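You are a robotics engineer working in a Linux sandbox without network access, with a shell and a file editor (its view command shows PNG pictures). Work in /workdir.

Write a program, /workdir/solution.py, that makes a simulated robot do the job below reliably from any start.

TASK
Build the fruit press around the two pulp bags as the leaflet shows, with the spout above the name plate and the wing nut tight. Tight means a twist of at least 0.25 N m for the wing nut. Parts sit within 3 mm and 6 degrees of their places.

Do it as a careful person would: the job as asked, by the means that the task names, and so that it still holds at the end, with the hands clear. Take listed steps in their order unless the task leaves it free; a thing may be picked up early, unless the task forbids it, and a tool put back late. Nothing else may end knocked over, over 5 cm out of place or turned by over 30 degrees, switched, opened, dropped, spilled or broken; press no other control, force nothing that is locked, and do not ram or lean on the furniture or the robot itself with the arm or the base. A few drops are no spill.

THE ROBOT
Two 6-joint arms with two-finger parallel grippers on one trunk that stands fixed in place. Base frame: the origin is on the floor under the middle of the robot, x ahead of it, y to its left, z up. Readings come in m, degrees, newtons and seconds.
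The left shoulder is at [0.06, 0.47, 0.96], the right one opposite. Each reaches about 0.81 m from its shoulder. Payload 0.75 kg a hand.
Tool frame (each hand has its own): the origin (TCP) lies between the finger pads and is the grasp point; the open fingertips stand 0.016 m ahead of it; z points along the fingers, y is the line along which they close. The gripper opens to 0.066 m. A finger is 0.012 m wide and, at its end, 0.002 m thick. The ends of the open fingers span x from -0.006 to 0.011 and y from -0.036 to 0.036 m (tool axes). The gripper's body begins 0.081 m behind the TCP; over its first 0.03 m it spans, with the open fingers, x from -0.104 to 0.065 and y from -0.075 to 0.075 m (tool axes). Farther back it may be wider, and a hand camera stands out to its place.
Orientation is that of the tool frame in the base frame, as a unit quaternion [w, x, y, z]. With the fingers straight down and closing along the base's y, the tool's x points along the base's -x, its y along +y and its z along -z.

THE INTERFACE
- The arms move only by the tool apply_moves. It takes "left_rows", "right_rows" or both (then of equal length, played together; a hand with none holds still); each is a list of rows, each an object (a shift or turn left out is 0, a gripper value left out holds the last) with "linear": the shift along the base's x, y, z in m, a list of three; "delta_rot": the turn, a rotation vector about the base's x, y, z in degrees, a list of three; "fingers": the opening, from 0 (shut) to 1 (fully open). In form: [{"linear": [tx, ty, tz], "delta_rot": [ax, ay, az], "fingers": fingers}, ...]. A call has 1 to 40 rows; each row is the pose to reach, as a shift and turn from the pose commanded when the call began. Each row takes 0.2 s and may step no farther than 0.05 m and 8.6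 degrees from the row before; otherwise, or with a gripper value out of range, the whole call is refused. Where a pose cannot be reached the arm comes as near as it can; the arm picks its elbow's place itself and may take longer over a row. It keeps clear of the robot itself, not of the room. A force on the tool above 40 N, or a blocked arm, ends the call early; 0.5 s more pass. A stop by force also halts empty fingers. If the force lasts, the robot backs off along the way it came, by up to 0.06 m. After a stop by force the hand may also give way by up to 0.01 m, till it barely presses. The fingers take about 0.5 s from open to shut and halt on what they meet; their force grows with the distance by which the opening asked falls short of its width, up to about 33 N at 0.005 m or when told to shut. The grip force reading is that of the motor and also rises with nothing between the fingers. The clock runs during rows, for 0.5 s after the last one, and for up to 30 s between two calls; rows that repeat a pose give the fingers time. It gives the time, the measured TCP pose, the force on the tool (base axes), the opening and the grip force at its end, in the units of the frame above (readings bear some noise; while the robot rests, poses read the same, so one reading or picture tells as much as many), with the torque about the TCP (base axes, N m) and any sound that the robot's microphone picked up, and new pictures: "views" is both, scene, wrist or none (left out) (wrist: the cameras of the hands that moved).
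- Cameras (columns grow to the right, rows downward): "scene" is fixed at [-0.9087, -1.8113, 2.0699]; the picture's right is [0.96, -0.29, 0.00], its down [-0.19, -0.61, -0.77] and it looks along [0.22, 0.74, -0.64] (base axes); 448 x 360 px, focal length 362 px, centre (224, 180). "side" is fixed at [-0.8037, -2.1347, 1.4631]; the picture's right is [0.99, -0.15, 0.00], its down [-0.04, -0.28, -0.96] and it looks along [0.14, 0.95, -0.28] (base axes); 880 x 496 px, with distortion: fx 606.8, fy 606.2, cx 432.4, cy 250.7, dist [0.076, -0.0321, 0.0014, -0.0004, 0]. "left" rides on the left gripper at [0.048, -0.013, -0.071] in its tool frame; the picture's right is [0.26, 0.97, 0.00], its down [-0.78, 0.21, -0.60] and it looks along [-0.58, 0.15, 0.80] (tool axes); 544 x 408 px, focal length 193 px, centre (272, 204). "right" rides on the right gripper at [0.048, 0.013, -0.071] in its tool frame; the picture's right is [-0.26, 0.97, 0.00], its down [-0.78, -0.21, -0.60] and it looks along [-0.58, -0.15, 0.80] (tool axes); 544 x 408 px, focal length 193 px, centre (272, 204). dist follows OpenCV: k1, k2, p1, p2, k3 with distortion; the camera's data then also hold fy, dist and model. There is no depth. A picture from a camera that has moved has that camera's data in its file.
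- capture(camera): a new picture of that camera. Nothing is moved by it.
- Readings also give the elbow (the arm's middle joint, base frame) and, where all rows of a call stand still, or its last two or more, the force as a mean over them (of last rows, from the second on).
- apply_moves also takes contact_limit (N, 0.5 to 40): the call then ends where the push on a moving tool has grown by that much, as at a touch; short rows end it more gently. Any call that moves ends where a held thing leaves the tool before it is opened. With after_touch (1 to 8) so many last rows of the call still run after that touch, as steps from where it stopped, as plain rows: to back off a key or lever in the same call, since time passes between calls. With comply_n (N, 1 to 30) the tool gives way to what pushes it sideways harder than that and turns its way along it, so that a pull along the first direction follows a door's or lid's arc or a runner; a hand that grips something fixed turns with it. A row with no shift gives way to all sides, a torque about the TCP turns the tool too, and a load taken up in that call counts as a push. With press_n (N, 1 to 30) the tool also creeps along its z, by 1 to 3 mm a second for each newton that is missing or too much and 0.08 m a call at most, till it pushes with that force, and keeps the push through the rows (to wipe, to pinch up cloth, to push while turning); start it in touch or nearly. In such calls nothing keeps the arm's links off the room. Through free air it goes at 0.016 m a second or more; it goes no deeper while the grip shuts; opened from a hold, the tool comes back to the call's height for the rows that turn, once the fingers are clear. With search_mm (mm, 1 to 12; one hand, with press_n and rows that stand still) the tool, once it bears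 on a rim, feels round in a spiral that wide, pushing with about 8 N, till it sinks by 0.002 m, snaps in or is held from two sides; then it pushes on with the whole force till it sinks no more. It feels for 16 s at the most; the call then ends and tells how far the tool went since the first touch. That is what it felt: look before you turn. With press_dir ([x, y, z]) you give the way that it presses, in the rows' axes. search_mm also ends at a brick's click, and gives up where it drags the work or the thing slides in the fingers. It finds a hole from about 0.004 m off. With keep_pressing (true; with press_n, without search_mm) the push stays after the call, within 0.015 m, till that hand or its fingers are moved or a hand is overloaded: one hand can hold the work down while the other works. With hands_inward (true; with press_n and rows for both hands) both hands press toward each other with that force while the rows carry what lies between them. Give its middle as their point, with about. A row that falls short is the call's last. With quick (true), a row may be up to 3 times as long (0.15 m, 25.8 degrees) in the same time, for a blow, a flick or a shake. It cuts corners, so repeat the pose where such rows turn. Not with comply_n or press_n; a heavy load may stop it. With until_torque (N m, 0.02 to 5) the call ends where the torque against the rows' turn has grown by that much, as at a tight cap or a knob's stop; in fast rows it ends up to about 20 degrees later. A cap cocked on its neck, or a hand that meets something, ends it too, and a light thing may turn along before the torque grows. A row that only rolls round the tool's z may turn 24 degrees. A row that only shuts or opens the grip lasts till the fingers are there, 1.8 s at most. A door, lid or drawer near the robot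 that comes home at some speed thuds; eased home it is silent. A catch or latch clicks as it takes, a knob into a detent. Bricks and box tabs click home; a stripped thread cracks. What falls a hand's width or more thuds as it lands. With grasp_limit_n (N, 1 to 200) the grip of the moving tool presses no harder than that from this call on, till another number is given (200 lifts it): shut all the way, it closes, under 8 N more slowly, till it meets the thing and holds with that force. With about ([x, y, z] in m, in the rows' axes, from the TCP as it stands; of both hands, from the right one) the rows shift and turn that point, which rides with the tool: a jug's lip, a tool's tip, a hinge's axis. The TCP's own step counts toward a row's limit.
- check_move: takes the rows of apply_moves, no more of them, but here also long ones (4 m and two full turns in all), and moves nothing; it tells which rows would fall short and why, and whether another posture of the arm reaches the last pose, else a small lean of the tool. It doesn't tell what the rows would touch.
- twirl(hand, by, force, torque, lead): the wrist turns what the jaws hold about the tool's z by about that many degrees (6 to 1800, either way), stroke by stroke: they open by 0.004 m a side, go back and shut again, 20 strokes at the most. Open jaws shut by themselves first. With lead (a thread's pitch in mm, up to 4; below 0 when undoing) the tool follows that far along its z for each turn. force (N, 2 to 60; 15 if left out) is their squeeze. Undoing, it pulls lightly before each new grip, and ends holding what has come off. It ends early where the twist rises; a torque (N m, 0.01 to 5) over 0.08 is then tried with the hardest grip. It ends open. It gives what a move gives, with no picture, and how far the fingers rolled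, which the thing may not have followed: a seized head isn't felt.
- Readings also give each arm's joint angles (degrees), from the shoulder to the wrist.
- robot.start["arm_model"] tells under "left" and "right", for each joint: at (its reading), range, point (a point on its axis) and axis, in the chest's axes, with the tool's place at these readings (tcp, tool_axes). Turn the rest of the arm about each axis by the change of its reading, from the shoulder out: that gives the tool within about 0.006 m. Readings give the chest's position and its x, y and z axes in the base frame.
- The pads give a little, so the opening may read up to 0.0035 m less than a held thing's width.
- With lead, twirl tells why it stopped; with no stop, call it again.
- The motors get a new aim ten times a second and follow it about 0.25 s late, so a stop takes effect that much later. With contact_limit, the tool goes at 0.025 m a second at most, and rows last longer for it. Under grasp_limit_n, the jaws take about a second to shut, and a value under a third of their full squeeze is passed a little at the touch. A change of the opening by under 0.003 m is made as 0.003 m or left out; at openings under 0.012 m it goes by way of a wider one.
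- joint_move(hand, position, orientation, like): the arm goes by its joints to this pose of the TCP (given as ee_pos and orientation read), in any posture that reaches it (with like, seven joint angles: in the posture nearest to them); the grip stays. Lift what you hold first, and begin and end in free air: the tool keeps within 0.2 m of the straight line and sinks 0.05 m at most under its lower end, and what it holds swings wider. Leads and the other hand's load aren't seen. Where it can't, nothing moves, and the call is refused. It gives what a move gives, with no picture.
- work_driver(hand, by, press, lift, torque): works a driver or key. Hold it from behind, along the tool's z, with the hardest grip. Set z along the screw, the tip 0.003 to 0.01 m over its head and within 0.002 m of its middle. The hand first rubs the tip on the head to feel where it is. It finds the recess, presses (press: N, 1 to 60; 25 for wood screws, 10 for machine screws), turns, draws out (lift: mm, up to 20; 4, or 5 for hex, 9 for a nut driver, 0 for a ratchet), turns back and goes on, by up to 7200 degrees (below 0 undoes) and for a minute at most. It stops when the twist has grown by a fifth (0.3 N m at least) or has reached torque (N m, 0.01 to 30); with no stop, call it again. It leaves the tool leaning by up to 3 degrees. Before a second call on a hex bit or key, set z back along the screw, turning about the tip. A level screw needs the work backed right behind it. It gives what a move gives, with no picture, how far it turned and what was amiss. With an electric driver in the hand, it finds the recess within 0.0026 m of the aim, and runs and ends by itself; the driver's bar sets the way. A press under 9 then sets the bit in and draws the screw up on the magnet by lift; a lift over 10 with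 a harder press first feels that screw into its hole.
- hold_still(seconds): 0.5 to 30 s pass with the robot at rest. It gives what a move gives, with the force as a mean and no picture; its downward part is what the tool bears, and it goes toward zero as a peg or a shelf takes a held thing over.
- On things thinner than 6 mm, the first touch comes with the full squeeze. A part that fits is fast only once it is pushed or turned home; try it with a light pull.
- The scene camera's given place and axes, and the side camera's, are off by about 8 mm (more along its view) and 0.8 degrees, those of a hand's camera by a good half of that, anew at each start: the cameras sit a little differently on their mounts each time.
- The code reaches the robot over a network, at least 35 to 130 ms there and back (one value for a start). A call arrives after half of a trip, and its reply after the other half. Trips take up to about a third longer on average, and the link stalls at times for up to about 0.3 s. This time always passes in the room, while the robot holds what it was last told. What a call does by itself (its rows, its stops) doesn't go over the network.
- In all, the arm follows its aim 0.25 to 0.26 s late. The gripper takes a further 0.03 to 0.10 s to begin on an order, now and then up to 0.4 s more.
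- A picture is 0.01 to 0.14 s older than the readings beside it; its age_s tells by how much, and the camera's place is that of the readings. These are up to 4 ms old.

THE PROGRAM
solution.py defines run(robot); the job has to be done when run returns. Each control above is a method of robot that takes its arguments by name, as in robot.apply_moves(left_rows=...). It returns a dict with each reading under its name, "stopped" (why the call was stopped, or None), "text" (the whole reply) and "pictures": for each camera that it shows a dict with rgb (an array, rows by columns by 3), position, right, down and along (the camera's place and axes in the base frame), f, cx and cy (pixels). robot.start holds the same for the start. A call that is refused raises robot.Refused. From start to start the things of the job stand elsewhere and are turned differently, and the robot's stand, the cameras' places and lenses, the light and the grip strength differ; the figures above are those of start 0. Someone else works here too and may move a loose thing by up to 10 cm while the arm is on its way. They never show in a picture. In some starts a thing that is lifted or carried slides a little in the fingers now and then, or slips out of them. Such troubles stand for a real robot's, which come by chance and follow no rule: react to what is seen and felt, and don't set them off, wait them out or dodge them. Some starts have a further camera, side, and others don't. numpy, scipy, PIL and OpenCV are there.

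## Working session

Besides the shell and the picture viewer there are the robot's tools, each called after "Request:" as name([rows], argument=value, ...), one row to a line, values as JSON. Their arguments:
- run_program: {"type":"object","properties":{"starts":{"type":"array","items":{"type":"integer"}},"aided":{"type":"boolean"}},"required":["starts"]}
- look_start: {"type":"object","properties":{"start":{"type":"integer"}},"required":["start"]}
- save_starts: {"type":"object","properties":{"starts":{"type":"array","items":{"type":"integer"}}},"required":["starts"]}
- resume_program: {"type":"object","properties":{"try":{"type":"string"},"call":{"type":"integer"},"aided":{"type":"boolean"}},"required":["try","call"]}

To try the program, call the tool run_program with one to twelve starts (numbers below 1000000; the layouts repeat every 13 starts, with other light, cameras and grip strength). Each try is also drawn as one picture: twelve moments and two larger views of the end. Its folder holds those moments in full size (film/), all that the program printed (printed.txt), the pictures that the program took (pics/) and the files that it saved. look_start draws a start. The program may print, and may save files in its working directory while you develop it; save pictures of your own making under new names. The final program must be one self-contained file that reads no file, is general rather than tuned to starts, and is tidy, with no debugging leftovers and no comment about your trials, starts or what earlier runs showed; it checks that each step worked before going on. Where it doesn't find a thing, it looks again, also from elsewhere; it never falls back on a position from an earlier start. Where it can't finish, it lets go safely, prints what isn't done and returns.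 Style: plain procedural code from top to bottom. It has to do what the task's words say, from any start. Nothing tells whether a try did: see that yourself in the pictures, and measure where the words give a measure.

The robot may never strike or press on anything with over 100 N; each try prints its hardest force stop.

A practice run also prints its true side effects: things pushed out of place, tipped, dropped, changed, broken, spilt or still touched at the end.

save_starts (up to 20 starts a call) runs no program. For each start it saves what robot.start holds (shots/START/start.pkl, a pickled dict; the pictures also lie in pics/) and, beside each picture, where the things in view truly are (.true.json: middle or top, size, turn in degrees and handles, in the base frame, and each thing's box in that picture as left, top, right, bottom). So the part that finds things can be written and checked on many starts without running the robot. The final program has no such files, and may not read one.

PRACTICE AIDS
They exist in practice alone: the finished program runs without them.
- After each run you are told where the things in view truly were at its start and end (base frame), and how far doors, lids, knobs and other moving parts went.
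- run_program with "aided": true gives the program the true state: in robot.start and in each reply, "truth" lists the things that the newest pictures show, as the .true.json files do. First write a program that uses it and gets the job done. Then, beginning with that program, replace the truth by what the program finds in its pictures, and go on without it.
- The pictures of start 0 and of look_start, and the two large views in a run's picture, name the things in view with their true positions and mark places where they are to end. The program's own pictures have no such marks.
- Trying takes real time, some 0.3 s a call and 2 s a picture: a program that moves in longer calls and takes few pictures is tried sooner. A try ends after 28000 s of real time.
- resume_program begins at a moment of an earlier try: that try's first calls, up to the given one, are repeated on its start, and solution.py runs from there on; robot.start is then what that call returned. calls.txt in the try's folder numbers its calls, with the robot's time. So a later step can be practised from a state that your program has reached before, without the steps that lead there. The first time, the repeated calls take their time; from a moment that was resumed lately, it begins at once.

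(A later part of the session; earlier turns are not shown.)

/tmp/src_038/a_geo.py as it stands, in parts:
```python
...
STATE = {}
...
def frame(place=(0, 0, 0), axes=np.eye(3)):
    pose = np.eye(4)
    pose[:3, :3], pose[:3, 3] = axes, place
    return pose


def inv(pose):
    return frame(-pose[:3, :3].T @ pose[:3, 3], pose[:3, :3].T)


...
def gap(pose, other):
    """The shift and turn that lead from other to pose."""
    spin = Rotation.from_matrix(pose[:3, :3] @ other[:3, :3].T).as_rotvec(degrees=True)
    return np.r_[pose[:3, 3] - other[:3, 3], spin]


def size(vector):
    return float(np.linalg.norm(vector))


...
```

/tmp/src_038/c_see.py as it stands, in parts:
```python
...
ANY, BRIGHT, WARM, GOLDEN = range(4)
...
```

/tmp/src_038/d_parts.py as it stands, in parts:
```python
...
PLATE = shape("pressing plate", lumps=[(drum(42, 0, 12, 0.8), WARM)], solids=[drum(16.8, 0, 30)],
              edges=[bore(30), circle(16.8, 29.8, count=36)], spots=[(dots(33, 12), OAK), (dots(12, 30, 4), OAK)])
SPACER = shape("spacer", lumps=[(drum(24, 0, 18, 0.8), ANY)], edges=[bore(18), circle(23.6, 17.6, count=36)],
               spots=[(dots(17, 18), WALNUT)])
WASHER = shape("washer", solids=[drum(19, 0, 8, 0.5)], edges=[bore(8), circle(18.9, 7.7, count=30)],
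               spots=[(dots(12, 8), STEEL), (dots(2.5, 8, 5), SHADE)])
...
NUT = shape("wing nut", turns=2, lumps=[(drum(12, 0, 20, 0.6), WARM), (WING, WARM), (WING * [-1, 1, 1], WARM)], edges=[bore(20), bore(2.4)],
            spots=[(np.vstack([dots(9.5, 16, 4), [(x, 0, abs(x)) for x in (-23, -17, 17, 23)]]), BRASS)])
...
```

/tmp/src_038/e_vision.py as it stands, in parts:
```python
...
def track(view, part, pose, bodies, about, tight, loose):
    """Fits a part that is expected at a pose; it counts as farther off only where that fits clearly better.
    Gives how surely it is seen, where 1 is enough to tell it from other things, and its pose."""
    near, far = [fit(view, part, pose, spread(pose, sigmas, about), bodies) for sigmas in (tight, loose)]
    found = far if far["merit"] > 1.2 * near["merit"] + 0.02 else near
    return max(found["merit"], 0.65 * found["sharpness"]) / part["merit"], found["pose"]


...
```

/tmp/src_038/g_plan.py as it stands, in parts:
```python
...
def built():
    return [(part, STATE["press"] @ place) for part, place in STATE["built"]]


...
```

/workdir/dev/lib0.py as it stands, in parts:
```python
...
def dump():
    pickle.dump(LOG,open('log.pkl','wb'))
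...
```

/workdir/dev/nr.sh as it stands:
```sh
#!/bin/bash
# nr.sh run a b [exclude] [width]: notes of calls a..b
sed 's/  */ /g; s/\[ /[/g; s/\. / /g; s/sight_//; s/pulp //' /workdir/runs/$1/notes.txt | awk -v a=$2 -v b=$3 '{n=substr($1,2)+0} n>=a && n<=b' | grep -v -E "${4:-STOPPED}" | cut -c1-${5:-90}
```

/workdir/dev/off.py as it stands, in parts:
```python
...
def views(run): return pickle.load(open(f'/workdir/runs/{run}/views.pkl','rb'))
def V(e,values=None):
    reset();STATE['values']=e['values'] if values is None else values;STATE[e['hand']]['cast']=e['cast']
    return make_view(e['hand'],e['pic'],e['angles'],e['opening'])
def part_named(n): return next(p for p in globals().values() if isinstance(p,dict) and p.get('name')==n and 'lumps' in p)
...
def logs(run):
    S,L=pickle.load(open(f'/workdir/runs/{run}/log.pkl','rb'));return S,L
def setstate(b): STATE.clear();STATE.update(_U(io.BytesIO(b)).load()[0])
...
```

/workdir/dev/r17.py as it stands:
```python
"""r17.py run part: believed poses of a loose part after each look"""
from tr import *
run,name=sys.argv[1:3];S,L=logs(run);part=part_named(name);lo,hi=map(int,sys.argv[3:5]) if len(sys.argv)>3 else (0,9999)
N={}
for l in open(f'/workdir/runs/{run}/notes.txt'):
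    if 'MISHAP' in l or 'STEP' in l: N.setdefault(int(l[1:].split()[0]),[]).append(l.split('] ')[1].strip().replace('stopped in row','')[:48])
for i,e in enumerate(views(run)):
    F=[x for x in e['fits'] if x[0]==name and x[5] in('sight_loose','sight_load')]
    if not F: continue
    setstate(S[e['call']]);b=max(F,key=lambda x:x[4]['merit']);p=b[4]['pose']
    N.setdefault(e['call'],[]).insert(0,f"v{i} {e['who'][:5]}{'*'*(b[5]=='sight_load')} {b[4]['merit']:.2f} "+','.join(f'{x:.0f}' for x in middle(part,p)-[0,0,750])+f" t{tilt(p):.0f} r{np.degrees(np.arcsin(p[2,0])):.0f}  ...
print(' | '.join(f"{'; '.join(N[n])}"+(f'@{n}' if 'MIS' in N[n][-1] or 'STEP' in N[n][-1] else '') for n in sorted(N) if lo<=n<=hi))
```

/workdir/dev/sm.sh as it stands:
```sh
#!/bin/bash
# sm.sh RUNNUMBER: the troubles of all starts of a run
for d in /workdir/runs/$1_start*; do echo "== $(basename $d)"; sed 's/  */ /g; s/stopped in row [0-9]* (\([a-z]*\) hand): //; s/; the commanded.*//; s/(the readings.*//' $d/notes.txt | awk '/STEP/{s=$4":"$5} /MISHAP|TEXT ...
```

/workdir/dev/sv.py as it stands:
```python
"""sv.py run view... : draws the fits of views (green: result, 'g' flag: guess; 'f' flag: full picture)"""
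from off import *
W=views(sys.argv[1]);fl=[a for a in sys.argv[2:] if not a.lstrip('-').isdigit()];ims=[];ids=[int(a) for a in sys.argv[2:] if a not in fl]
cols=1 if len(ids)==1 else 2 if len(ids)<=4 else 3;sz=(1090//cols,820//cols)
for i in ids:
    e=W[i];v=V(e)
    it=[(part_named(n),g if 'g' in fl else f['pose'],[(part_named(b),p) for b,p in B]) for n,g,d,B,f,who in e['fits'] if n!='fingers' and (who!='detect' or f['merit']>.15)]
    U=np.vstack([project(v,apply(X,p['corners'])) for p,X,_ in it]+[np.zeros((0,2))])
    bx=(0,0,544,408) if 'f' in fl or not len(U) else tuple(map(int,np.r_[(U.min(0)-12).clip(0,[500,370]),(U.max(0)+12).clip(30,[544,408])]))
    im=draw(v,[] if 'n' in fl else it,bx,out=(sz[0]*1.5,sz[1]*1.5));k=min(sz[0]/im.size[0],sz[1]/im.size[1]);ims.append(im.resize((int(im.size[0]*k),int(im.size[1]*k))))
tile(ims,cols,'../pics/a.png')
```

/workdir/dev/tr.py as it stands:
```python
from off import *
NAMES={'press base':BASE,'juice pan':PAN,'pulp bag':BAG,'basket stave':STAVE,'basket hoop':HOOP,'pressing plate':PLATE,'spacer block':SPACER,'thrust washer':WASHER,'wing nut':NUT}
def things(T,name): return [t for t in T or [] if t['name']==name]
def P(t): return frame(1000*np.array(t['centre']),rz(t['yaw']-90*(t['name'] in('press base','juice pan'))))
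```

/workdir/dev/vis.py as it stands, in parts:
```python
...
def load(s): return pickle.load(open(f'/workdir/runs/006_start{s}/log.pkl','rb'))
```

Request:
run_program(starts=[45,46,47,49,51,58,59,60,61,62,63,64], aided=true)

```text
start 45: the program ran to its end; ended at 2770 s after 985 calls; force stops 0; side effects: none; picture: runs/038_start45/film.png
truly, at the start (base frame, m): press base middle [0.561, -0.081, 0.851], turned -86.0 degrees; juice pan middle [0.504, 0.111, 0.763], turned -95.0 degrees; pulp bag middle [0.675, 0.288, 0.781], turned 24.0 degrees; pulp bag middle [0.65, 0.343, 0.781], turned 24.0 degrees; basket stave middle [0.572, -0.244, 0.798], turned -81.0 degrees; basket stave middle [0.58, -0.295, 0.798], turned -81.0 degrees; basket stave middle [0.588, -0.347, 0.798], turned -81.0 degrees; basket stave middle [0.596, -0.398, 0.798], turned -81.0 degrees; basket stave middle [0.627, -0.235, 0.798], turned -81.0 degrees; basket stave middle [0.635, -0.287, 0.798], turned -81.0 degrees; basket stave middle [0.643, -0.338, 0.798], turned -81.0 degrees; basket stave middle [0.651, -0.389, 0.798], turned -81.0 degrees; basket hoop middle [0.451, 0.297, 0.758], turned -125.0 degrees; pressing plate middle [0.533, -0.512, 0.765], turned -91.0 degrees; spacer block middle [0.383, -0.173, 0.759], turned -91.0 degrees; spacer block middle [0.454, -0.291, 0.759], turned -93.0 degrees
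truly, at the end (base frame, m): press base middle [0.334, -0.121, 0.851], turned -104.0 degrees; juice pan middle [0.322, -0.118, 0.795], turned -104.0 degrees; pulp bag middle [0.311, -0.117, 0.826], turned -104.0 degrees; pulp bag middle [0.355, -0.127, 0.826], turned -106.0 degrees; basket stave middle [0.308, -0.079, 0.829], turned -149.0 degrees; basket stave middle [0.381, -0.133, 0.829], turned 76.0 degrees; basket stave middle [0.346, -0.074, 0.829], turned 166.0 degrees; basket stave middle [0.375, -0.096, 0.829], turned 120.0 degrees; basket stave middle [0.291, -0.146, 0.829], turned -59.0 degrees; basket stave middle [0.322, -0.169, 0.829], turned -15.0 degrees; basket stave middle [0.286, -0.109, 0.829], turned -104.0 degrees; basket stave middle [0.358, -0.163, 0.829], turned 31.0 degrees; basket hoop middle [0.334, -0.121, 0.866], turned -67.0 degrees; pressing plate middle [0.334, -0.12, 0.868], turned -51.0 degrees; spacer block middle [0.333, -0.122, 0.892], turned -92.0 degrees; spacer block middle [0.334, -0.12, 0.91], turned -62.0 degrees
The press is built and the wing nut is tight.

start 46: the program ran to its end; ended at 2478 s after 919 calls; force stops 0; side effects: none; picture: runs/038_start46/film.png
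truly, at the start (base frame, m): press base middle [0.499, -0.091, 0.851], turned -88.0 degrees; juice pan middle [0.478, 0.117, 0.763], turned -113.0 degrees; pulp bag middle [0.654, 0.278, 0.781], turned 12.0 degrees; pulp bag middle [0.642, 0.336, 0.781], turned 12.0 degrees; basket stave middle [0.588, -0.23, 0.798], turned -79.0 degrees; basket stave middle [0.598, -0.281, 0.798], turned -79.0 degrees; basket stave middle [0.608, -0.332, 0.798], turned -79.0 degrees; basket stave middle [0.618, -0.383, 0.798], turned -79.0 degrees; basket stave middle [0.643, -0.219, 0.798], turned -79.0 degrees; basket stave middle [0.653, -0.27, 0.798], turned -79.0 degrees; basket stave middle [0.663, -0.321, 0.798], turned -79.0 degrees; basket stave middle [0.673, -0.372, 0.798], turned -79.0 degrees; basket hoop middle [0.48, 0.322, 0.758], turned -92.0 degrees; pressing plate middle [0.596, -0.482, 0.765], turned -87.0 degrees; spacer block middle [0.433, -0.218, 0.759], turned -83.0 degrees; spacer block middle [0.442, -0.331, 0.759], turned -101.0 degrees
truly, at the end (base frame, m): press base middle [0.331, -0.115, 0.851], turned -103.0 degrees; juice pan middle [0.321, -0.112, 0.795], turned -103.0 degrees; pulp bag middle [0.31, -0.109, 0.826], turned -103.0 degrees; pulp bag middle [0.353, -0.119, 0.826], turned -105.0 degrees; basket stave middle [0.379, -0.127, 0.829], turned 77.0 degrees; basket stave middle [0.306, -0.073, 0.829], turned -148.0 degrees; basket stave middle [0.342, -0.068, 0.829], turned 167.0 degrees; basket stave middle [0.374, -0.089, 0.829], turned 122.0 degrees; basket stave middle [0.29, -0.141, 0.829], turned -58.0 degrees; basket stave middle [0.32, -0.162, 0.829], turned -13.0 degrees; basket stave middle [0.284, -0.104, 0.829], turned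 -103.0 degrees; basket stave middle [0.358, -0.156, 0.829], turned 31.0 degrees; basket hoop middle [0.332, -0.114, 0.866], turned -93.0 degrees; pressing plate middle [0.332, -0.115, 0.868], turned -40.0 degrees; spacer block middle [0.272, -0.315, 0.759], turned -108.0 degrees; spacer block middle [0.442, -0.331, 0.759], turned -101.0 degrees
Gave up, as the press is not to be found. Not done: pressing plate, spacer, spacer, washer, wing nut, tightening.

start 47: the program ran to its end; ended at 2891 s after 1036 calls; force stops 0; side effects: none; picture: runs/038_start47/film.png
truly, at the start (base frame, m): press base middle [0.498, -0.068, 0.851], turned -72.0 degrees; juice pan middle [0.528, 0.125, 0.763], turned -90.0 degrees; pulp bag middle [0.639, 0.257, 0.781], turned 1.0 degrees; pulp bag middle [0.638, 0.317, 0.781], turned 1.0 degrees; basket stave middle [0.575, -0.22, 0.798], turned -85.0 degrees; basket stave middle [0.579, -0.272, 0.798], turned -85.0 degrees; basket stave middle [0.584, -0.324, 0.798], turned -85.0 degrees; basket stave middle [0.588, -0.376, 0.798], turned -85.0 degrees; basket stave middle [0.631, -0.216, 0.798], turned -85.0 degrees; basket stave middle [0.635, -0.267, 0.798], turned -85.0 degrees; basket stave middle [0.639, -0.319, 0.798], turned -85.0 degrees; basket stave middle [0.644, -0.371, 0.798], turned -85.0 degrees; basket hoop middle [0.489, 0.331, 0.758], turned -55.0 degrees; pressing plate middle [0.526, -0.523, 0.765], turned -87.0 degrees; spacer block middle [0.455, -0.228, 0.759], turned -83.0 degrees; spacer block middle [0.488, -0.319, 0.759], turned -84.0 degrees
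truly, at the end (base frame, m): press base middle [0.336, -0.119, 0.851], turned -98.0 degrees; juice pan middle [0.324, -0.118, 0.795], turned -98.0 degrees; pulp bag middle [0.312, -0.116, 0.826], turned -100.0 degrees; pulp bag middle [0.358, -0.122, 0.826], turned -98.0 degrees; basket stave middle [0.307, -0.08, 0.829], turned -143.0 degrees; basket stave middle [0.384, -0.127, 0.829], turned 82.0 degrees; basket stave middle [0.343, -0.071, 0.829], turned 172.0 degrees; basket stave middle [0.375, -0.09, 0.829], turned 129.0 degrees; basket stave middle [0.297, -0.148, 0.829], turned -53.0 degrees; basket stave middle [0.329, -0.167, 0.829], turned -8.0 degrees; basket stave middle [0.287, -0.113, 0.829], turned -98.0 degrees; basket stave middle [0.366, -0.159, 0.829], turned 36.0 degrees; basket hoop middle [0.336, -0.121, 0.866], turned 139.0 degrees; pressing plate middle [0.337, -0.119, 0.868], turned -21.0 degrees; spacer block middle [0.337, -0.119, 0.91], turned -44.0 degrees; spacer block middle [0.337, -0.119, 0.892], turned -53.0 degrees
The press is built and the wing nut is tight.

start 49: the program ran to its end; ended at 2891 s after 1036 calls; force stops 0; side effects: none; picture: runs/038_start49/film.png
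truly, at the start (base frame, m): press base middle [0.482, -0.058, 0.851], turned -80.0 degrees; juice pan middle [0.528, 0.125, 0.763], turned -90.0 degrees; pulp bag middle [0.65, 0.254, 0.781], turned 4.0 degrees; pulp bag middle [0.645, 0.314, 0.781], turned 4.0 degrees; basket stave middle [0.571, -0.228, 0.798], turned -97.0 degrees; basket stave middle [0.564, -0.279, 0.798], turned -97.0 degrees; basket stave middle [0.558, -0.331, 0.798], turned -97.0 degrees; basket stave middle [0.552, -0.383, 0.798], turned -97.0 degrees; basket stave middle [0.626, -0.235, 0.798], turned -97.0 degrees; basket stave middle [0.62, -0.286, 0.798], turned -97.0 degrees; basket stave middle [0.614, -0.338, 0.798], turned -97.0 degrees; basket stave middle [0.607, -0.389, 0.798], turned -97.0 degrees; basket hoop middle [0.476, 0.33, 0.758], turned -114.0 degrees; pressing plate middle [0.66, -0.49, 0.765], turned -97.0 degrees; spacer block middle [0.475, -0.229, 0.759], turned -113.0 degrees; spacer block middle [0.4, -0.3, 0.759], turned -92.0 degrees
truly, at the end (base frame, m): press base middle [0.334, -0.117, 0.851], turned -100.0 degrees; juice pan middle [0.323, -0.115, 0.795], turned -99.0 degrees; pulp bag middle [0.311, -0.112, 0.826], turned -100.0 degrees; pulp bag middle [0.355, -0.12, 0.826], turned -100.0 degrees; basket stave middle [0.363, -0.157, 0.829], turned 36.0 degrees; basket stave middle [0.383, -0.124, 0.829], turned 80.0 degrees; basket stave middle [0.342, -0.069, 0.829], turned 171.0 degrees; basket stave middle [0.374, -0.088, 0.829], turned 127.0 degrees; basket stave middle [0.294, -0.147, 0.829], turned -54.0 degrees; basket stave middle [0.326, -0.166, 0.829], turned -9.0 degrees; basket stave middle [0.285, -0.11, 0.829], turned -99.0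 degrees; basket stave middle [0.305, -0.078, 0.829], turned -144.0 degrees; basket hoop middle [0.334, -0.118, 0.866], turned 87.0 degrees; pressing plate middle [0.334, -0.118, 0.868], turned -47.0 degrees; spacer block middle [0.334, -0.118, 0.892], turned -78.0 degrees; spacer block middle [0.334, -0.116, 0.91], turned -71.0 degrees
The press is built and the wing nut is tight.

start 51: the program ran to its end; ended at 2893 s after 1016 calls; force stops 0; side effects: none; picture: runs/038_start51/film.png
truly, at the start (base frame, m): press base middle [0.486, -0.086, 0.851], turned -98.0 degrees; juice pan middle [0.475, 0.121, 0.763], turned -89.0 degrees; pulp bag middle [0.637, 0.3, 0.781], turned -7.0 degrees; pulp bag middle [0.645, 0.36, 0.781], turned -7.0 degrees; basket stave middle [0.578, -0.234, 0.798], turned -88.0 degrees; basket stave middle [0.58, -0.286, 0.798], turned -88.0 degrees; basket stave middle [0.581, -0.338, 0.798], turned -88.0 degrees; basket stave middle [0.583, -0.39, 0.798], turned -88.0 degrees; basket stave middle [0.634, -0.232, 0.798], turned -88.0 degrees; basket stave middle [0.636, -0.284, 0.798], turned -88.0 degrees; basket stave middle [0.637, -0.336, 0.798], turned -88.0 degrees; basket stave middle [0.639, -0.388, 0.798], turned -88.0 degrees; basket hoop middle [0.466, 0.297, 0.758], turned -110.0 degrees; pressing plate middle [0.552, -0.491, 0.765], turned -106.0 degrees; spacer block middle [0.472, -0.232, 0.759], turned -113.0 degrees; spacer block middle [0.507, -0.349, 0.759], turned -86.0 degrees
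truly, at the end (base frame, m): press base middle [0.357, -0.111, 0.851], turned -104.0 degrees; juice pan middle [0.346, -0.107, 0.795], turned -105.0 degrees; pulp bag middle [0.379, -0.114, 0.826], turned -107.0 degrees; pulp bag middle [0.334, -0.105, 0.826], turned -106.0 degrees; basket stave middle [0.333, -0.069, 0.829], turned -150.0 degrees; basket stave middle [0.404, -0.123, 0.829], turned 75.0 degrees; basket stave middle [0.37, -0.064, 0.829], turned 165.0 degrees; basket stave middle [0.4, -0.086, 0.829], turned 119.0 degrees; basket stave middle [0.315, -0.135, 0.829], turned -61.0 degrees; basket stave middle [0.344, -0.157, 0.829], turned -16.0 degrees; basket stave middle [0.31, -0.098, 0.829], turned -105.0 degrees; basket stave middle [0.381, -0.153, 0.829], turned 30.0 degrees; basket hoop middle [0.358, -0.112, 0.866], turned -51.0 degrees; pressing plate middle [0.357, -0.11, 0.868], turned -47.0 degrees; spacer block middle [0.357, -0.11, 0.892], turned -68.0 degrees; spacer block middle [0.357, -0.111, 0.91], turned -47.0 degrees
The press is built and the wing nut is tight.

start 58: the program ran to its end; ended at 2873 s after 1012 calls; force stops 0; side effects: none; picture: runs/038_start58/film.png
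truly, at the start (base frame, m): press base middle [0.561, -0.081, 0.851], turned -86.0 degrees; juice pan middle [0.504, 0.111, 0.763], turned -95.0 degrees; pulp bag middle [0.675, 0.288, 0.781], turned 24.0 degrees; pulp bag middle [0.65, 0.343, 0.781], turned 24.0 degrees; basket stave middle [0.572, -0.244, 0.798], turned -81.0 degrees; basket stave middle [0.58, -0.295, 0.798], turned -81.0 degrees; basket stave middle [0.588, -0.347, 0.798], turned -81.0 degrees; basket stave middle [0.596, -0.398, 0.798], turned -81.0 degrees; basket stave middle [0.627, -0.235, 0.798], turned -81.0 degrees; basket stave middle [0.635, -0.287, 0.798], turned -81.0 degrees; basket stave middle [0.643, -0.338, 0.798], turned -81.0 degrees; basket stave middle [0.651, -0.389, 0.798], turned -81.0 degrees; basket hoop middle [0.451, 0.297, 0.758], turned -125.0 degrees; pressing plate middle [0.533, -0.512, 0.765], turned -91.0 degrees; spacer block middle [0.383, -0.173, 0.759], turned -91.0 degrees; spacer block middle [0.454, -0.291, 0.759], turned -93.0 degrees
truly, at the end (base frame, m): press base middle [0.321, -0.114, 0.851], turned -103.0 degrees; juice pan middle [0.31, -0.112, 0.795], turned -103.0 degrees; pulp bag middle [0.299, -0.11, 0.826], turned -103.0 degrees; pulp bag middle [0.342, -0.119, 0.826], turned -104.0 degrees; basket stave middle [0.295, -0.074, 0.829], turned -147.0 degrees; basket stave middle [0.369, -0.126, 0.829], turned 77.0 degrees; basket stave middle [0.333, -0.067, 0.829], turned 167.0 degrees; basket stave middle [0.363, -0.089, 0.829], turned 121.0 degrees; basket stave middle [0.281, -0.142, 0.829], turned -58.0 degrees; basket stave middle [0.311, -0.163, 0.829], turned -12.0 degrees; basket stave middle [0.274, -0.104, 0.829],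 turned -103.0 degrees; basket stave middle [0.348, -0.156, 0.829], turned 33.0 degrees; basket hoop middle [0.32, -0.114, 0.866], turned -110.0 degrees; pressing plate middle [0.321, -0.115, 0.868], turned -43.0 degrees; spacer block middle [0.321, -0.114, 0.892], turned -96.0 degrees; spacer block middle [0.321, -0.115, 0.91], turned -76.0 degrees
The press is built and the wing nut is tight.

start 59: the program ran to its end; ended at 3030 s after 1089 calls; force stops 0; side effects: none; picture: runs/038_start59/film.png
truly, at the start (base frame, m): press base middle [0.499, -0.091, 0.851], turned -88.0 degrees; juice pan middle [0.478, 0.117, 0.763], turned -113.0 degrees; pulp bag middle [0.654, 0.278, 0.781], turned 12.0 degrees; pulp bag middle [0.642, 0.336, 0.781], turned 12.0 degrees; basket stave middle [0.588, -0.23, 0.798], turned -79.0 degrees; basket stave middle [0.598, -0.281, 0.798], turned -79.0 degrees; basket stave middle [0.608, -0.332, 0.798], turned -79.0 degrees; basket stave middle [0.618, -0.383, 0.798], turned -79.0 degrees; basket stave middle [0.643, -0.219, 0.798], turned -79.0 degrees; basket stave middle [0.653, -0.27, 0.798], turned -79.0 degrees; basket stave middle [0.663, -0.321, 0.798], turned -79.0 degrees; basket stave middle [0.673, -0.372, 0.798], turned -79.0 degrees; basket hoop middle [0.48, 0.322, 0.758], turned -92.0 degrees; pressing plate middle [0.596, -0.482, 0.765], turned -87.0 degrees; spacer block middle [0.433, -0.218, 0.759], turned -83.0 degrees; spacer block middle [0.442, -0.331, 0.759], turned -101.0 degrees
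truly, at the end (base frame, m): press base middle [0.329, -0.113, 0.851], turned -102.0 degrees; juice pan middle [0.318, -0.111, 0.795], turned -102.0 degrees; pulp bag middle [0.35, -0.118, 0.826], turned -103.0 degrees; pulp bag middle [0.307, -0.108, 0.826], turned -103.0 degrees; basket stave middle [0.302, -0.072, 0.829], turned -146.0 degrees; basket stave middle [0.377, -0.123, 0.829], turned 77.0 degrees; basket stave middle [0.34, -0.066, 0.829], turned 168.0 degrees; basket stave middle [0.37, -0.086, 0.829], turned 124.0 degrees; basket stave middle [0.288, -0.14, 0.829], turned -57.0 degrees; basket stave middle [0.318, -0.16, 0.829], turned -12.0 degrees; basket stave middle [0.281, -0.103, 0.829], turned -102.0 degrees; basket stave middle [0.356, -0.154, 0.829], turned 32.0 degrees; basket hoop middle [0.33, -0.113, 0.866], turned 95.0 degrees; pressing plate middle [0.329, -0.113, 0.868], turned -36.0 degrees; spacer block middle [0.329, -0.112, 0.892], turned -96.0 degrees; spacer block middle [0.329, -0.112, 0.91], turned -58.0 degrees
The press is built and the wing nut is tight.

start 60: the program ran to its end; ended at 2772 s after 1004 calls; force stops 0; side effects: none; picture: runs/038_start60/film.png
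truly, at the start (base frame, m): press base middle [0.498, -0.068, 0.851], turned -72.0 degrees; juice pan middle [0.528, 0.125, 0.763], turned -90.0 degrees; pulp bag middle [0.639, 0.257, 0.781], turned 1.0 degrees; pulp bag middle [0.638, 0.317, 0.781], turned 1.0 degrees; basket stave middle [0.575, -0.22, 0.798], turned -85.0 degrees; basket stave middle [0.579, -0.272, 0.798], turned -85.0 degrees; basket stave middle [0.584, -0.324, 0.798], turned -85.0 degrees; basket stave middle [0.588, -0.376, 0.798], turned -85.0 degrees; basket stave middle [0.631, -0.216, 0.798], turned -85.0 degrees; basket stave middle [0.635, -0.267, 0.798], turned -85.0 degrees; basket stave middle [0.639, -0.319, 0.798], turned -85.0 degrees; basket stave middle [0.644, -0.371, 0.798], turned -85.0 degrees; basket hoop middle [0.489, 0.331, 0.758], turned -55.0 degrees; pressing plate middle [0.526, -0.523, 0.765], turned -87.0 degrees; spacer block middle [0.455, -0.228, 0.759], turned -83.0 degrees; spacer block middle [0.488, -0.319, 0.759], turned -84.0 degrees
truly, at the end (base frame, m): press base middle [0.34, -0.119, 0.851], turned -98.0 degrees; juice pan middle [0.329, -0.118, 0.795], turned -98.0 degrees; pulp bag middle [0.317, -0.115, 0.826], turned -99.0 degrees; pulp bag middle [0.361, -0.122, 0.826], turned -100.0 degrees; basket stave middle [0.311, -0.08, 0.829], turned -143.0 degrees; basket stave middle [0.389, -0.126, 0.829], turned 82.0 degrees; basket stave middle [0.347, -0.071, 0.829], turned 172.0 degrees; basket stave middle [0.379, -0.09, 0.829], turned 126.0 degrees; basket stave middle [0.3, -0.149, 0.829], turned -53.0 degrees; basket stave middle [0.333, -0.167, 0.829], turned -8.0 degrees; basket stave middle [0.292, -0.112, 0.829], turned -98.0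 degrees; basket stave middle [0.369, -0.158, 0.829], turned 37.0 degrees; basket hoop middle [0.339, -0.118, 0.866], turned 143.0 degrees; pressing plate middle [0.34, -0.118, 0.868], turned -20.0 degrees; spacer block middle [0.341, -0.119, 0.892], turned -77.0 degrees; spacer block middle [0.341, -0.118, 0.91], turned -48.0 degrees
The press is built and the wing nut is tight.

start 61: the program ran to its end; ended at 3240 s after 1181 calls; force stops 0; side effects: none; picture: runs/038_start61/film.png
truly, at the start (base frame, m): press base middle [0.554, -0.056, 0.851], turned -85.0 degrees; juice pan middle [0.477, 0.144, 0.763], turned -93.0 degrees; pulp bag middle [0.637, 0.293, 0.781], turned -5.0 degrees; pulp bag middle [0.642, 0.353, 0.781], turned -5.0 degrees; basket stave middle [0.567, -0.237, 0.798], turned -70.0 degrees; basket stave middle [0.585, -0.285, 0.798], turned -70.0 degrees; basket stave middle [0.603, -0.334, 0.798], turned -70.0 degrees; basket stave middle [0.621, -0.383, 0.798], turned -70.0 degrees; basket stave middle [0.619, -0.217, 0.798], turned -70.0 degrees; basket stave middle [0.637, -0.266, 0.798], turned -70.0 degrees; basket stave middle [0.656, -0.314, 0.798], turned -70.0 degrees; basket stave middle [0.674, -0.363, 0.798], turned -70.0 degrees; basket hoop middle [0.461, 0.318, 0.758], turned -108.0 degrees; pressing plate middle [0.683, -0.487, 0.765], turned -108.0 degrees; spacer block middle [0.486, -0.192, 0.759], turned -118.0 degrees; spacer block middle [0.39, -0.223, 0.759], turned -56.0 degrees
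truly, at the end (base frame, m): press base middle [0.325, -0.119, 0.851], turned -103.0 degrees; juice pan middle [0.313, -0.117, 0.795], turned -103.0 degrees; pulp bag middle [0.346, -0.124, 0.826], turned -105.0 degrees; pulp bag middle [0.302, -0.115, 0.826], turned -102.0 degrees; basket stave middle [0.336, -0.072, 0.829], turned 167.0 degrees; basket stave middle [0.366, -0.093, 0.829], turned 122.0 degrees; basket stave middle [0.372, -0.131, 0.829], turned 76.0 degrees; basket stave middle [0.299, -0.078, 0.829], turned -148.0 degrees; basket stave middle [0.277, -0.108, 0.829], turned -104.0 degrees; basket stave middle [0.351, -0.162, 0.829], turned 32.0 degrees; basket stave middle [0.313, -0.168, 0.829], turned -13.0 degrees; basket stave middle [0.283, -0.145, 0.829], turned -59.0 degrees; basket hoop middle [0.325, -0.121, 0.866], turned -93.0 degrees; pressing plate middle [0.326, -0.119, 0.868], turned -61.0 degrees; spacer block middle [0.325, -0.118, 0.91], turned -171.0 degrees; spacer block middle [0.325, -0.118, 0.892], turned -38.0 degrees
The press is built and the wing nut is tight.

start 62: the program ran to its end; ended at 2636 s after 955 calls; force stops 0; side effects: none; picture: runs/038_start62/film.png
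truly, at the start (base frame, m): press base middle [0.482, -0.058, 0.851], turned -80.0 degrees; juice pan middle [0.528, 0.125, 0.763], turned -90.0 degrees; pulp bag middle [0.65, 0.254, 0.781], turned 4.0 degrees; pulp bag middle [0.645, 0.314, 0.781], turned 4.0 degrees; basket stave middle [0.571, -0.228, 0.798], turned -97.0 degrees; basket stave middle [0.564, -0.279, 0.798], turned -97.0 degrees; basket stave middle [0.558, -0.331, 0.798], turned -97.0 degrees; basket stave middle [0.552, -0.383, 0.798], turned -97.0 degrees; basket stave middle [0.626, -0.235, 0.798], turned -97.0 degrees; basket stave middle [0.62, -0.286, 0.798], turned -97.0 degrees; basket stave middle [0.614, -0.338, 0.798], turned -97.0 degrees; basket stave middle [0.607, -0.389, 0.798], turned -97.0 degrees; basket hoop middle [0.476, 0.33, 0.758], turned -114.0 degrees; pressing plate middle [0.66, -0.49, 0.765], turned -97.0 degrees; spacer block middle [0.475, -0.229, 0.759], turned -113.0 degrees; spacer block middle [0.4, -0.3, 0.759], turned -92.0 degrees
truly, at the end (base frame, m): press base middle [0.331, -0.117, 0.851], turned -101.0 degrees; juice pan middle [0.319, -0.115, 0.795], turned -101.0 degrees; pulp bag middle [0.308, -0.111, 0.826], turned -102.0 degrees; pulp bag middle [0.352, -0.12, 0.826], turned -103.0 degrees; basket stave middle [0.358, -0.157, 0.829], turned 34.0 degrees; basket stave middle [0.378, -0.127, 0.829], turned 79.0 degrees; basket stave middle [0.34, -0.07, 0.829], turned 169.0 degrees; basket stave middle [0.371, -0.09, 0.829], turned 123.0 degrees; basket stave middle [0.29, -0.144, 0.829], turned -57.0 degrees; basket stave middle [0.321, -0.165, 0.829], turned -11.0 degrees; basket stave middle [0.282, -0.107, 0.829], turned -101.0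 degrees; basket stave middle [0.303, -0.077, 0.829], turned -147.0 degrees; basket hoop middle [0.33, -0.119, 0.866], turned 113.0 degrees; pressing plate middle [0.331, -0.118, 0.868], turned -152.0 degrees; spacer block middle [0.331, -0.117, 0.892], turned -79.0 degrees; spacer block middle [0.331, -0.117, 0.91], turned -73.0 degrees
The press is built and the wing nut is tight.

start 63: the program ran to its end; ended at 3358 s after 1226 calls; force stops 2, the hardest at 55 N; side effects: none; picture: runs/038_start63/film.png
truly, at the start (base frame, m): press base middle [0.577, -0.181, 0.851], turned -78.0 degrees; juice pan middle [0.541, 0.009, 0.763], turned -92.0 degrees; pulp bag middle [0.665, 0.178, 0.781], turned 12.0 degrees; pulp bag middle [0.653, 0.237, 0.781], turned 12.0 degrees; basket stave middle [0.573, -0.328, 0.798], turned -85.0 degrees; basket stave middle [0.577, -0.38, 0.798], turned -85.0 degrees; basket stave middle [0.582, -0.432, 0.798], turned -85.0 degrees; basket stave middle [0.586, -0.484, 0.798], turned -85.0 degrees; basket stave middle [0.629, -0.323, 0.798], turned -85.0 degrees; basket stave middle [0.633, -0.375, 0.798], turned -85.0 degrees; basket stave middle [0.638, -0.427, 0.798], turned -85.0 degrees; basket stave middle [0.642, -0.479, 0.798], turned -85.0 degrees; basket hoop middle [0.375, 0.186, 0.758], turned -73.0 degrees; pressing plate middle [0.494, -0.623, 0.765], turned -121.0 degrees; spacer block middle [0.501, -0.325, 0.759], turned -92.0 degrees; spacer block middle [0.49, -0.455, 0.759], turned -109.0 degrees
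truly, at the end (base frame, m): press base middle [0.329, -0.135, 0.851], turned -97.0 degrees; juice pan middle [0.318, -0.133, 0.795], turned -97.0 degrees; pulp bag middle [0.309, -0.132, 0.826], turned -99.0 degrees; pulp bag middle [0.351, -0.137, 0.826], turned -98.0 degrees; basket stave middle [0.3, -0.096, 0.829], turned -142.0 degrees; basket stave middle [0.29, -0.165, 0.829], turned 128.0 degrees; basket stave middle [0.368, -0.105, 0.829], turned 129.0 degrees; basket stave middle [0.336, -0.087, 0.829], turned 173.0 degrees; basket stave middle [0.379, -0.141, 0.829], turned 83.0 degrees; basket stave middle [0.323, -0.183, 0.829], turned -8.0 degrees; basket stave middle [0.281, -0.129, 0.829], turned -97.0 degrees; basket stave middle [0.36, -0.173, 0.829], turned 38.0 degrees; basket hoop middle [0.33, -0.136, 0.866], turned -22.0 degrees; pressing plate middle [0.33, -0.135, 0.868], turned -54.0 degrees; spacer block middle [0.33, -0.135, 0.892], turned -55.0 degrees; spacer block middle [0.33, -0.135, 0.91], turned -56.0 degrees
The press is built and the wing nut is tight.

start 64: the program ran to its end; ended at 2895 s after 1024 calls; force stops 0; side effects: none; picture: runs/038_start64/film.png
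truly, at the start (base frame, m): press base middle [0.486, -0.086, 0.851], turned -98.0 degrees; juice pan middle [0.475, 0.121, 0.763], turned -89.0 degrees; pulp bag middle [0.637, 0.3, 0.781], turned -7.0 degrees; pulp bag middle [0.645, 0.36, 0.781], turned -7.0 degrees; basket stave middle [0.578, -0.234, 0.798], turned -88.0 degrees; basket stave middle [0.58, -0.286, 0.798], turned -88.0 degrees; basket stave middle [0.581, -0.338, 0.798], turned -88.0 degrees; basket stave middle [0.583, -0.39, 0.798], turned -88.0 degrees; basket stave middle [0.634, -0.232, 0.798], turned -88.0 degrees; basket stave middle [0.636, -0.284, 0.798], turned -88.0 degrees; basket stave middle [0.637, -0.336, 0.798], turned -88.0 degrees; basket stave middle [0.639, -0.388, 0.798], turned -88.0 degrees; basket hoop middle [0.466, 0.297, 0.758], turned -110.0 degrees; pressing plate middle [0.552, -0.491, 0.765], turned -106.0 degrees; spacer block middle [0.472, -0.232, 0.759], turned -113.0 degrees; spacer block middle [0.507, -0.349, 0.759], turned -86.0 degrees
truly, at the end (base frame, m): press base middle [0.333, -0.12, 0.851], turned -105.0 degrees; juice pan middle [0.322, -0.118, 0.795], turned -105.0 degrees; pulp bag middle [0.353, -0.125, 0.826], turned -106.0 degrees; pulp bag middle [0.311, -0.115, 0.826], turned -104.0 degrees; basket stave middle [0.309, -0.079, 0.829], turned -150.0 degrees; basket stave middle [0.381, -0.133, 0.829], turned 75.0 degrees; basket stave middle [0.346, -0.074, 0.829], turned 166.0 degrees; basket stave middle [0.375, -0.096, 0.829], turned 122.0 degrees; basket stave middle [0.29, -0.146, 0.829], turned -60.0 degrees; basket stave middle [0.32, -0.168, 0.829], turned -15.0 degrees; basket stave middle [0.286, -0.108, 0.829], turned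 -105.0 degrees; basket stave middle [0.358, -0.163, 0.829], turned 30.0 degrees; basket hoop middle [0.333, -0.123, 0.866], turned -97.0 degrees; pressing plate middle [0.334, -0.12, 0.868], turned -46.0 degrees; spacer block middle [0.333, -0.121, 0.892], turned -68.0 degrees; spacer block middle [0.334, -0.12, 0.91], turned -41.0 degrees
The press is built and the wing nut is tight.
```

```bash
cd /workdir/dev; ./sm.sh 038 | cut -c1-95; n=$(grep "STEP 15" ../runs/038_start46/notes.txt | sed 's/^\[\([0-9]*\).*/\1/'); ./nr.sh 038_start46 $n 1000 "STOPPED|miss" 75 | head -48
```

```text
== 038_start45
== 038_start46
2:pan [144 v33] MISHAP the pan is not where it was
2:pan [160 v36] MISHAP the pan is not where it was
15:pressing [721 v138] MISHAP the pressing plate does not sit at its place
15:pressing [764 v156] MISHAP the pressing plate is not to be found
15:pressing [805 v174] MISHAP the pressing plate is not to be found
15:pressing [846 v192] MISHAP the pressing plate is not to be found
15:pressing [885 v209] MISHAP the pressing plate is not to be found
== 038_start47
1:base [67 v24] MISHAP the spacer is not where it was
14:hoop [686 v134] MISHAP the held thing left the tool
== 038_start49
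== 038_start51
2:pan [115 v29] MISHAP the pan is not where it was
2:pan [131 v32] MISHAP the pan is not where it was
== 038_start58
== 038_start59
3:pulp [183 v36] MISHAP the held thing left the tool
4:pulp [252 v47] MISHAP a place is out of reach
4:pulp [299 v54] MISHAP the fingers missed the pulp bag
== 038_start60
2:pan [132 v31] MISHAP the pan is not where it was
== 038_start61
== 038_start62
15:pressing [650 v128] MISHAP the pressing plate is not where it was
== 038_start63
6:stave [425 v76] MISHAP the force on the tool passed its limit at 55 N 
6:stave [431 v76] TEXT heard: thud
6:stave [431 v76] MISHAP the held thing left the tool
6:stave [441 v79] MISHAP the stave does not sit at its place
11:stave [775 v149] MISHAP the force on the tool passed its limit at 40 N 
== 038_start64
2:pan [135 v32] MISHAP the pan is not where it was
2:pan [151 v35] MISHAP the pan is not where it was
14:hoop [684 v130] MISHAP the held thing left the tool
[673 v131] check_seat hoop 0.61 0.74 [0.8 0.5 0.8 0.2 -0.1 -0 ]
[673 v131] check_seat hoop 0.60 0.73 [0.8 0.6 0.9 0.3 -0.1 0 ]
[673 v131] SITS hoop 1.69 [0.8 0.5 0.8 0.2 -0.1 -0 ]
[673 v131] STEP 15 pressing plate 1882.20
[679 v132] loose pressing plate 0.79 0.84 [-3 1.5 1.4 -0.1 -0.1 -0 ]
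[679 v132] loose pressing plate 0.79 0.84 [-3 1.5 1.5 -0.1 -0.4 -0 ]
[690 v133] load pressing plate 0.69 0.80 [1.5 0.3 0.1 -0.4 -0.7 -0 ]
[690 v133] load pressing plate 0.70 0.80 [1.6 0.3 0 -0.5 -0.7 0 ]
[690 v133] room 8.25
[700 v134] load pressing plate 0.72 0.81 [-0.4 -0.1 0.2 -0.1 0.2 0.1]
[700 v134] load pressing plate 0.72 0.81 [-0.4 -0.1 0.2 -0.1 0.2 0.2]
[700 v134] press base 0.43 0.60 [2.2 -1.5 0.5 -0 0.2 0 ]
[705 v135] load pressing plate 0.72 0.81 [-0 -0 -0 -0 0 0.]
[705 v135] load pressing plate 0.72 0.81 [-0 -0 -0 -0 0 0.1]
[705 v135] press base 0.43 0.60 [-0.4 -0.1 0.4 0 0.2 0.1]
[708 v136] load pressing plate 0.73 0.81 [-0 -0 0 -0 -0 0.1]
[708 v136] load pressing plate 0.72 0.81 [-0 -0 0 -0 -0 0.1]
[708 v136] press base 0.42 0.59 [0.4 -0 0.2 -0 0.1 0 ]
[711 v136] down 92.00 [0.2 0.4 1.1 -0.1 0 -0 ]
[715 v136] down 0 [0.2 -0.3 2 0.1 -0.1 -0.1]
[718 v137] check_seat pressing plate 0.24 0.31 [0.6 0.1 1 0.7 -0.5 -0 ]
[718 v137] check_seat pressing plate 0.28 0.36 [-1.7 -4.6 6.8 -5.5 1 0 ]
[718 v137] SITS pressing plate 0.57 [0.6 0.1 1 0.7 -0.5 -0 ]
[721 v138] check_seat pressing plate 0.29 0.33 [0.9 -0.6 0.5 0.6 0.2 -0 ]
[721 v138] check_seat pressing plate 0.30 0.36 [-2.5 -3.2 10.2 -2.7 7 0 ]
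[721 v138] SITS pressing plate 0.69 [0.9 -0.6 0.5 0.6 0.2 -0 ]
[721 v138] loose pressing plate 0.28 0.33 [0 -0.1 0.3 0 -0 0 ]
[721 v138] loose pressing plate 0.30 0.37 [-3.2 -2.6 10.5 -3.2 6.9 0 ]
[721 v138] MISHAP the pressing plate does not sit at its place
[725 v139] find_press base 0.27 0.51 [0 0 1.6 -0 0.3 -0.1]
[727 v140] find_press base 0.00 0.00 [0 0 0 0 0 0.]
[729 v141] find_press base 0.31 0.47 [-0.3 0.3 1.1 0.3 -0.2 -1.1]
[731 v142] find_press base 0.40 0.57 [-2.9 0.3 0.2 0 0 -0.1]
[748 v150] loose pressing plate 0.00 0.00 [-0 -1.5 0 0 -0 0 ]
[748 v150] loose pressing plate 0.01 0.04 [-5.4 -8.2 2.3 9.2 -6.7 0 ]
[764 v156] MISHAP the pressing plate is not to be found
[768 v157] find_press base 0.28 0.52 [3 0.2 1.3 0.1 0.3 -0.2]
[770 v158] find_press base 0.00 0.00 [0 0 0 0 0 0.]
[772 v159] find_press base 0.30 0.47 [2.5 0.2 0.8 0.4 -0.1 -1.2]
[774 v160] find_press base 0.38 0.54 [0.2 0.4 0.1 0 0 -0.3]
[805 v174] MISHAP the pressing plate is not to be found
[809 v175] find_press base 0.27 0.51 [3.7 -0.6 1.3 -0.1 -0.2 0.5]
[811 v176] find_press base 0.00 0.00 [0 0 0 0 0 0.]
[813 v177] find_press base 0.30 0.45 [2.1 -0.6 1.1 0.3 0.3 -0.5]
[815 v178] find_press base 0.37 0.53 [-0.9 -0.5 -0 0 0.1 -0.4]
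[846 v192] MISHAP the pressing plate is not to be found
[850 v193] find_press base 0.28 0.51 [3.8 0.1 1.5 -0 0.2 0.5]
[852 v194] find_press base 0.00 0.00 [0 0 0 0 0 0.]
```

```bash
cd /workdir/dev; python sv.py 038_start46 137 138 139 132; for p in pan "pulp bag" stave hoop "pressing plate" spacer washer "wing nut"; do echo -n "$p: "; cat ../runs/03[68]_*/notes.txt | grep "SITS $p" | sed "s/.*SITS $p //" | awk '{print $1}' | sort -n | head -7 | tr '\n' ' '; echo; done; for s in 46 51 64; do n=$(grep "STEP 2 " ../runs/038_start$s/notes.txt | sed 's/^\[\([0-9]*\).*/\1/'); python r17.py 038_start$s pan $n $((n+45)); done; cat ../runs/03[68]_*/notes.txt | grep "find_press" | awk '$7>0.3{print $6"/"$7}' | sort -n | head -40 | tr '\n' ' '
```

```text
pan: 1.25 1.41 1.55 1.82 1.84 1.85 1.87 
pulp bag: 0.97 1.34 1.42 1.42 1.57 1.69 1.77 
stave: 0.29 0.40 0.87 0.89 0.89 0.91 0.99 
hoop: 1.52 1.57 1.57 1.59 1.63 1.64 1.66 
pressing plate: 0.57 0.69 0.83 0.85 0.97 0.99 1.00 
spacer: 0.99 1.00 1.04 1.05 1.06 1.08 1.10 
washer: 0.83 1.09 1.17 1.23 1.26 1.26 1.26 
wing nut: 1.34 1.35 1.50 1.66 1.75 1.77 1.81 
STEP 2 pan 393.10@133 | v33 pick_ 0.52 492,107,14 t0 r-0 y-113; MISHAP the pan is not where it was@144 | v36 pick_ 0.72 491,106,14 t0 r0 y157; MISHAP the pan is not where it was@160 | v39 pick_ 0.47 492,107,14 t0 r-0 y-113
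STEP 2 pan 322.40@104 | v29 pick_ 0.53 480,123,14 t0 r0 y-89; MISHAP the pan is not where it was@115 | v32 pick_ 0.83 479,122,14 t0 r0 y-179; MISHAP the pan is not where it was@131 | v35 pick_ 0.60 480,123,14 t0 r0 y-179
STEP 2 pan 372.20@124 | v32 pick_ 0.64 482,123,15 t0 r-0 y-88; MISHAP the pan is not where it was@135 | v35 pick_ 0.86 481,123,15 t0 r0 y-178; MISHAP the pan is not where it was@151 | v38 pick_ 0.81 481,123,15 t0 r-0 y-178
0.00/[0. 0.00/[0. 0.00/[0. 0.00/[0. 0.00/[0. 0.00/[0. 0.00/[0. 0.00/[0. 0.00/[0. 0.00/[0. 0.00/[0. 0.27/[-1.9 0.28/[-0.2 0.39/[ 0.40/[ 0.41/[-1.8 0.42/[ 0.43/[-2. 0.44/[ 0.45/[ 0.47/[ 0.47/[ 0.47/[-0.3 0.49/[ 0.51/[ 0.51/[ 0.51/[ 0.52/[ 0.53/[-0.9 0.54/[ 0.54/[-0.2 0.55/[ 0.56/[ 0.56/[-2.2 0.57/[ 0.57/[ 0.57/[-2.9 0.58/[-0.1 0.59/[-0.1 0.59/[-0.2 
```

View /workdir/pics/a.png

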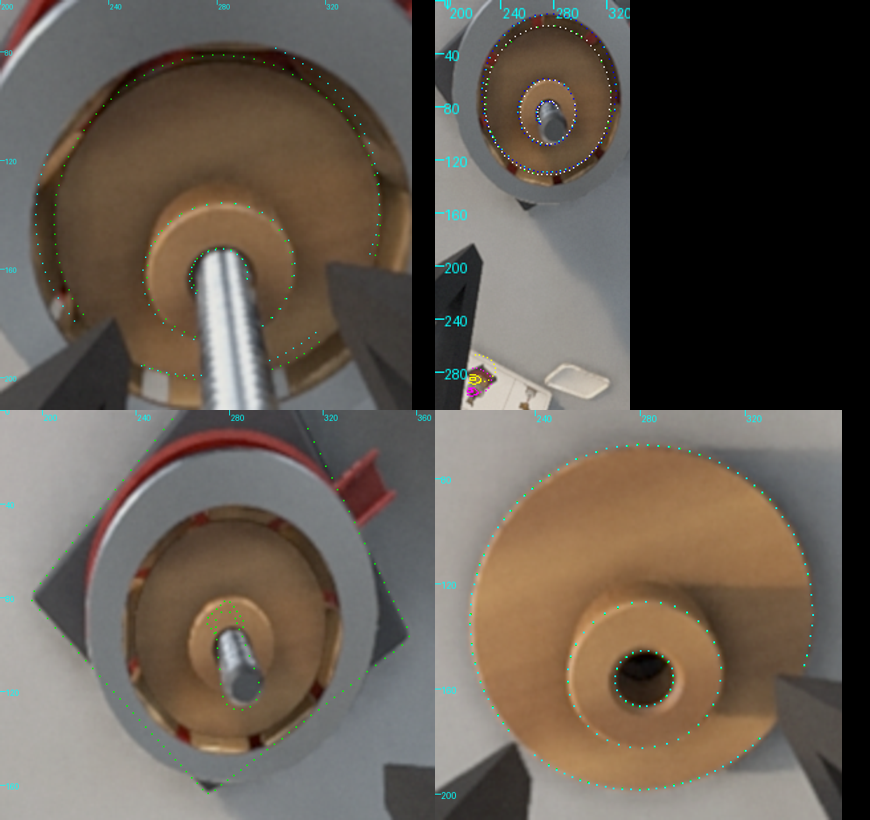

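```bash
cd /workdir/dev; ls ../runs | tail -3; diff -rq ../src /tmp/src_038
```

```text
038_start62
038_start63
038_start64
```

```bash
cd /workdir/dev; cat > t8.py <<'E'
"""seat checks: sureness with the part there, and of the next part that is not there yet"""
from tr import *
PLATE['lumps']=[(PLATE['lumps'][0][0],ANY)]
R={}
NEXT={14:(PLATE,102),15:(SPACER,132),16:(SPACER,150),17:(WASHER,168),18:(NUT,188)}
for run in sys.argv[2:]:
  S,L=logs(run)
  for e in views(run):
    F=[x for x in e['fits'] if x[5]=='check_seat']
    if not F: continue
    setstate(S[e['call']-1]);k=STATE['step']
    if k<14: continue
    v=V(e);setstate(S[e['call']-1]);part=part_named(F[0][0]);g=F[0][1]
    def go(part,g):
        sp=1 if part['turns'] else .01
        s,p=track(v,part,g,built(),None,[1.4,1.4,1.4,1.5,1.5,1.8*sp],[5,5,5,9,9,10*sp]);m=gap(p,g)
        return s*(1 if size(m[:2])<3.2 and abs(m[2])<5 and size(m[3:])<6 else -1)
    if k>14: R.setdefault((k,'there'),[]).append(go(part,g))
    if k in NEXT:
        STATE['built'].append((part,inv(STATE['press'])@g));R.setdefault((k+1,'absent'),[]).append(go(NEXT[k][0],STATE['press']@frame([0,0,NEXT[k][1]])))
pickle.dump(R,open(sys.argv[1],'wb'))
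E
python t8.py /tmp/A $(cd ../runs; ls -d 038_start{45,46,47,49,51,58} 036_start{42,43,44}) & python t8.py /tmp/B $(cd ../runs; ls -d 038_start{59,60,61,62,63,64} 036_start{48,52,54}); wait; python - <<'E'
import pickle
A,B=[pickle.load(open(f,'rb')) for f in('/tmp/A','/tmp/B')]
for k in sorted(A): print(k,*[f'{100*x:.0f}' for x in sorted(A[k]+B[k])])
E
for a in "46 144" "46 160" "46 176" "51 115" "51 147" "64 135"; do set -- $a; echo -n "$a: "; ./nr.sh 038_start$1 $(($2-2)) $(($2+3)) | grep "loose pan" | awk 'NR%2==1{printf "%s/%s ", $5,$6}'; echo; done
```

```text
(15, 'absent') -88 -82 -80 -79 -78 -78 -75 -75 -72 -70 -68 -66 -66 -64 -63 -63 -61 -52
(15, 'there') 116 130 133 137 139 142 144 147 153 156 156 156 160 161 168 170 172 172 174
(16, 'absent') -79 -77 -71 -64 -59 -58 -58 -51 -51 -50 -46 -43 -43 47 52 55 61 62 64
(16, 'there') 99 104 105 110 112 114 116 117 122 123 126 128 129 135 136 138 143
(17, 'absent') -113 -107 -103 -101 -99 -96 -96 -96 -93 -79 -79 -76 -69 -67 63 81 95
(17, 'there') 100 108 112 118 121 121 122 122 123 127 134 138 138 139 141 145 157
(18, 'absent') -108 -108 -107 -100 -99 -97 -97 -96 -96 -95 -93 -92 -90 -80 -76 -48 -37
(18, 'there') 83 109 117 123 126 126 126 128 129 132 134 135 138 140 140 140 145
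(19, 'absent') -32 -31 -27 -26 -19 10 14 16 18 18 19 19 20 21 22 24 31
(19, 'there') 135 166 169 173 175 182 183 183 184 185 185 187 192 195 198 209 232
46 144: 
46 160: 
46 176: 
51 115: 
51 147: 
64 135: 
```

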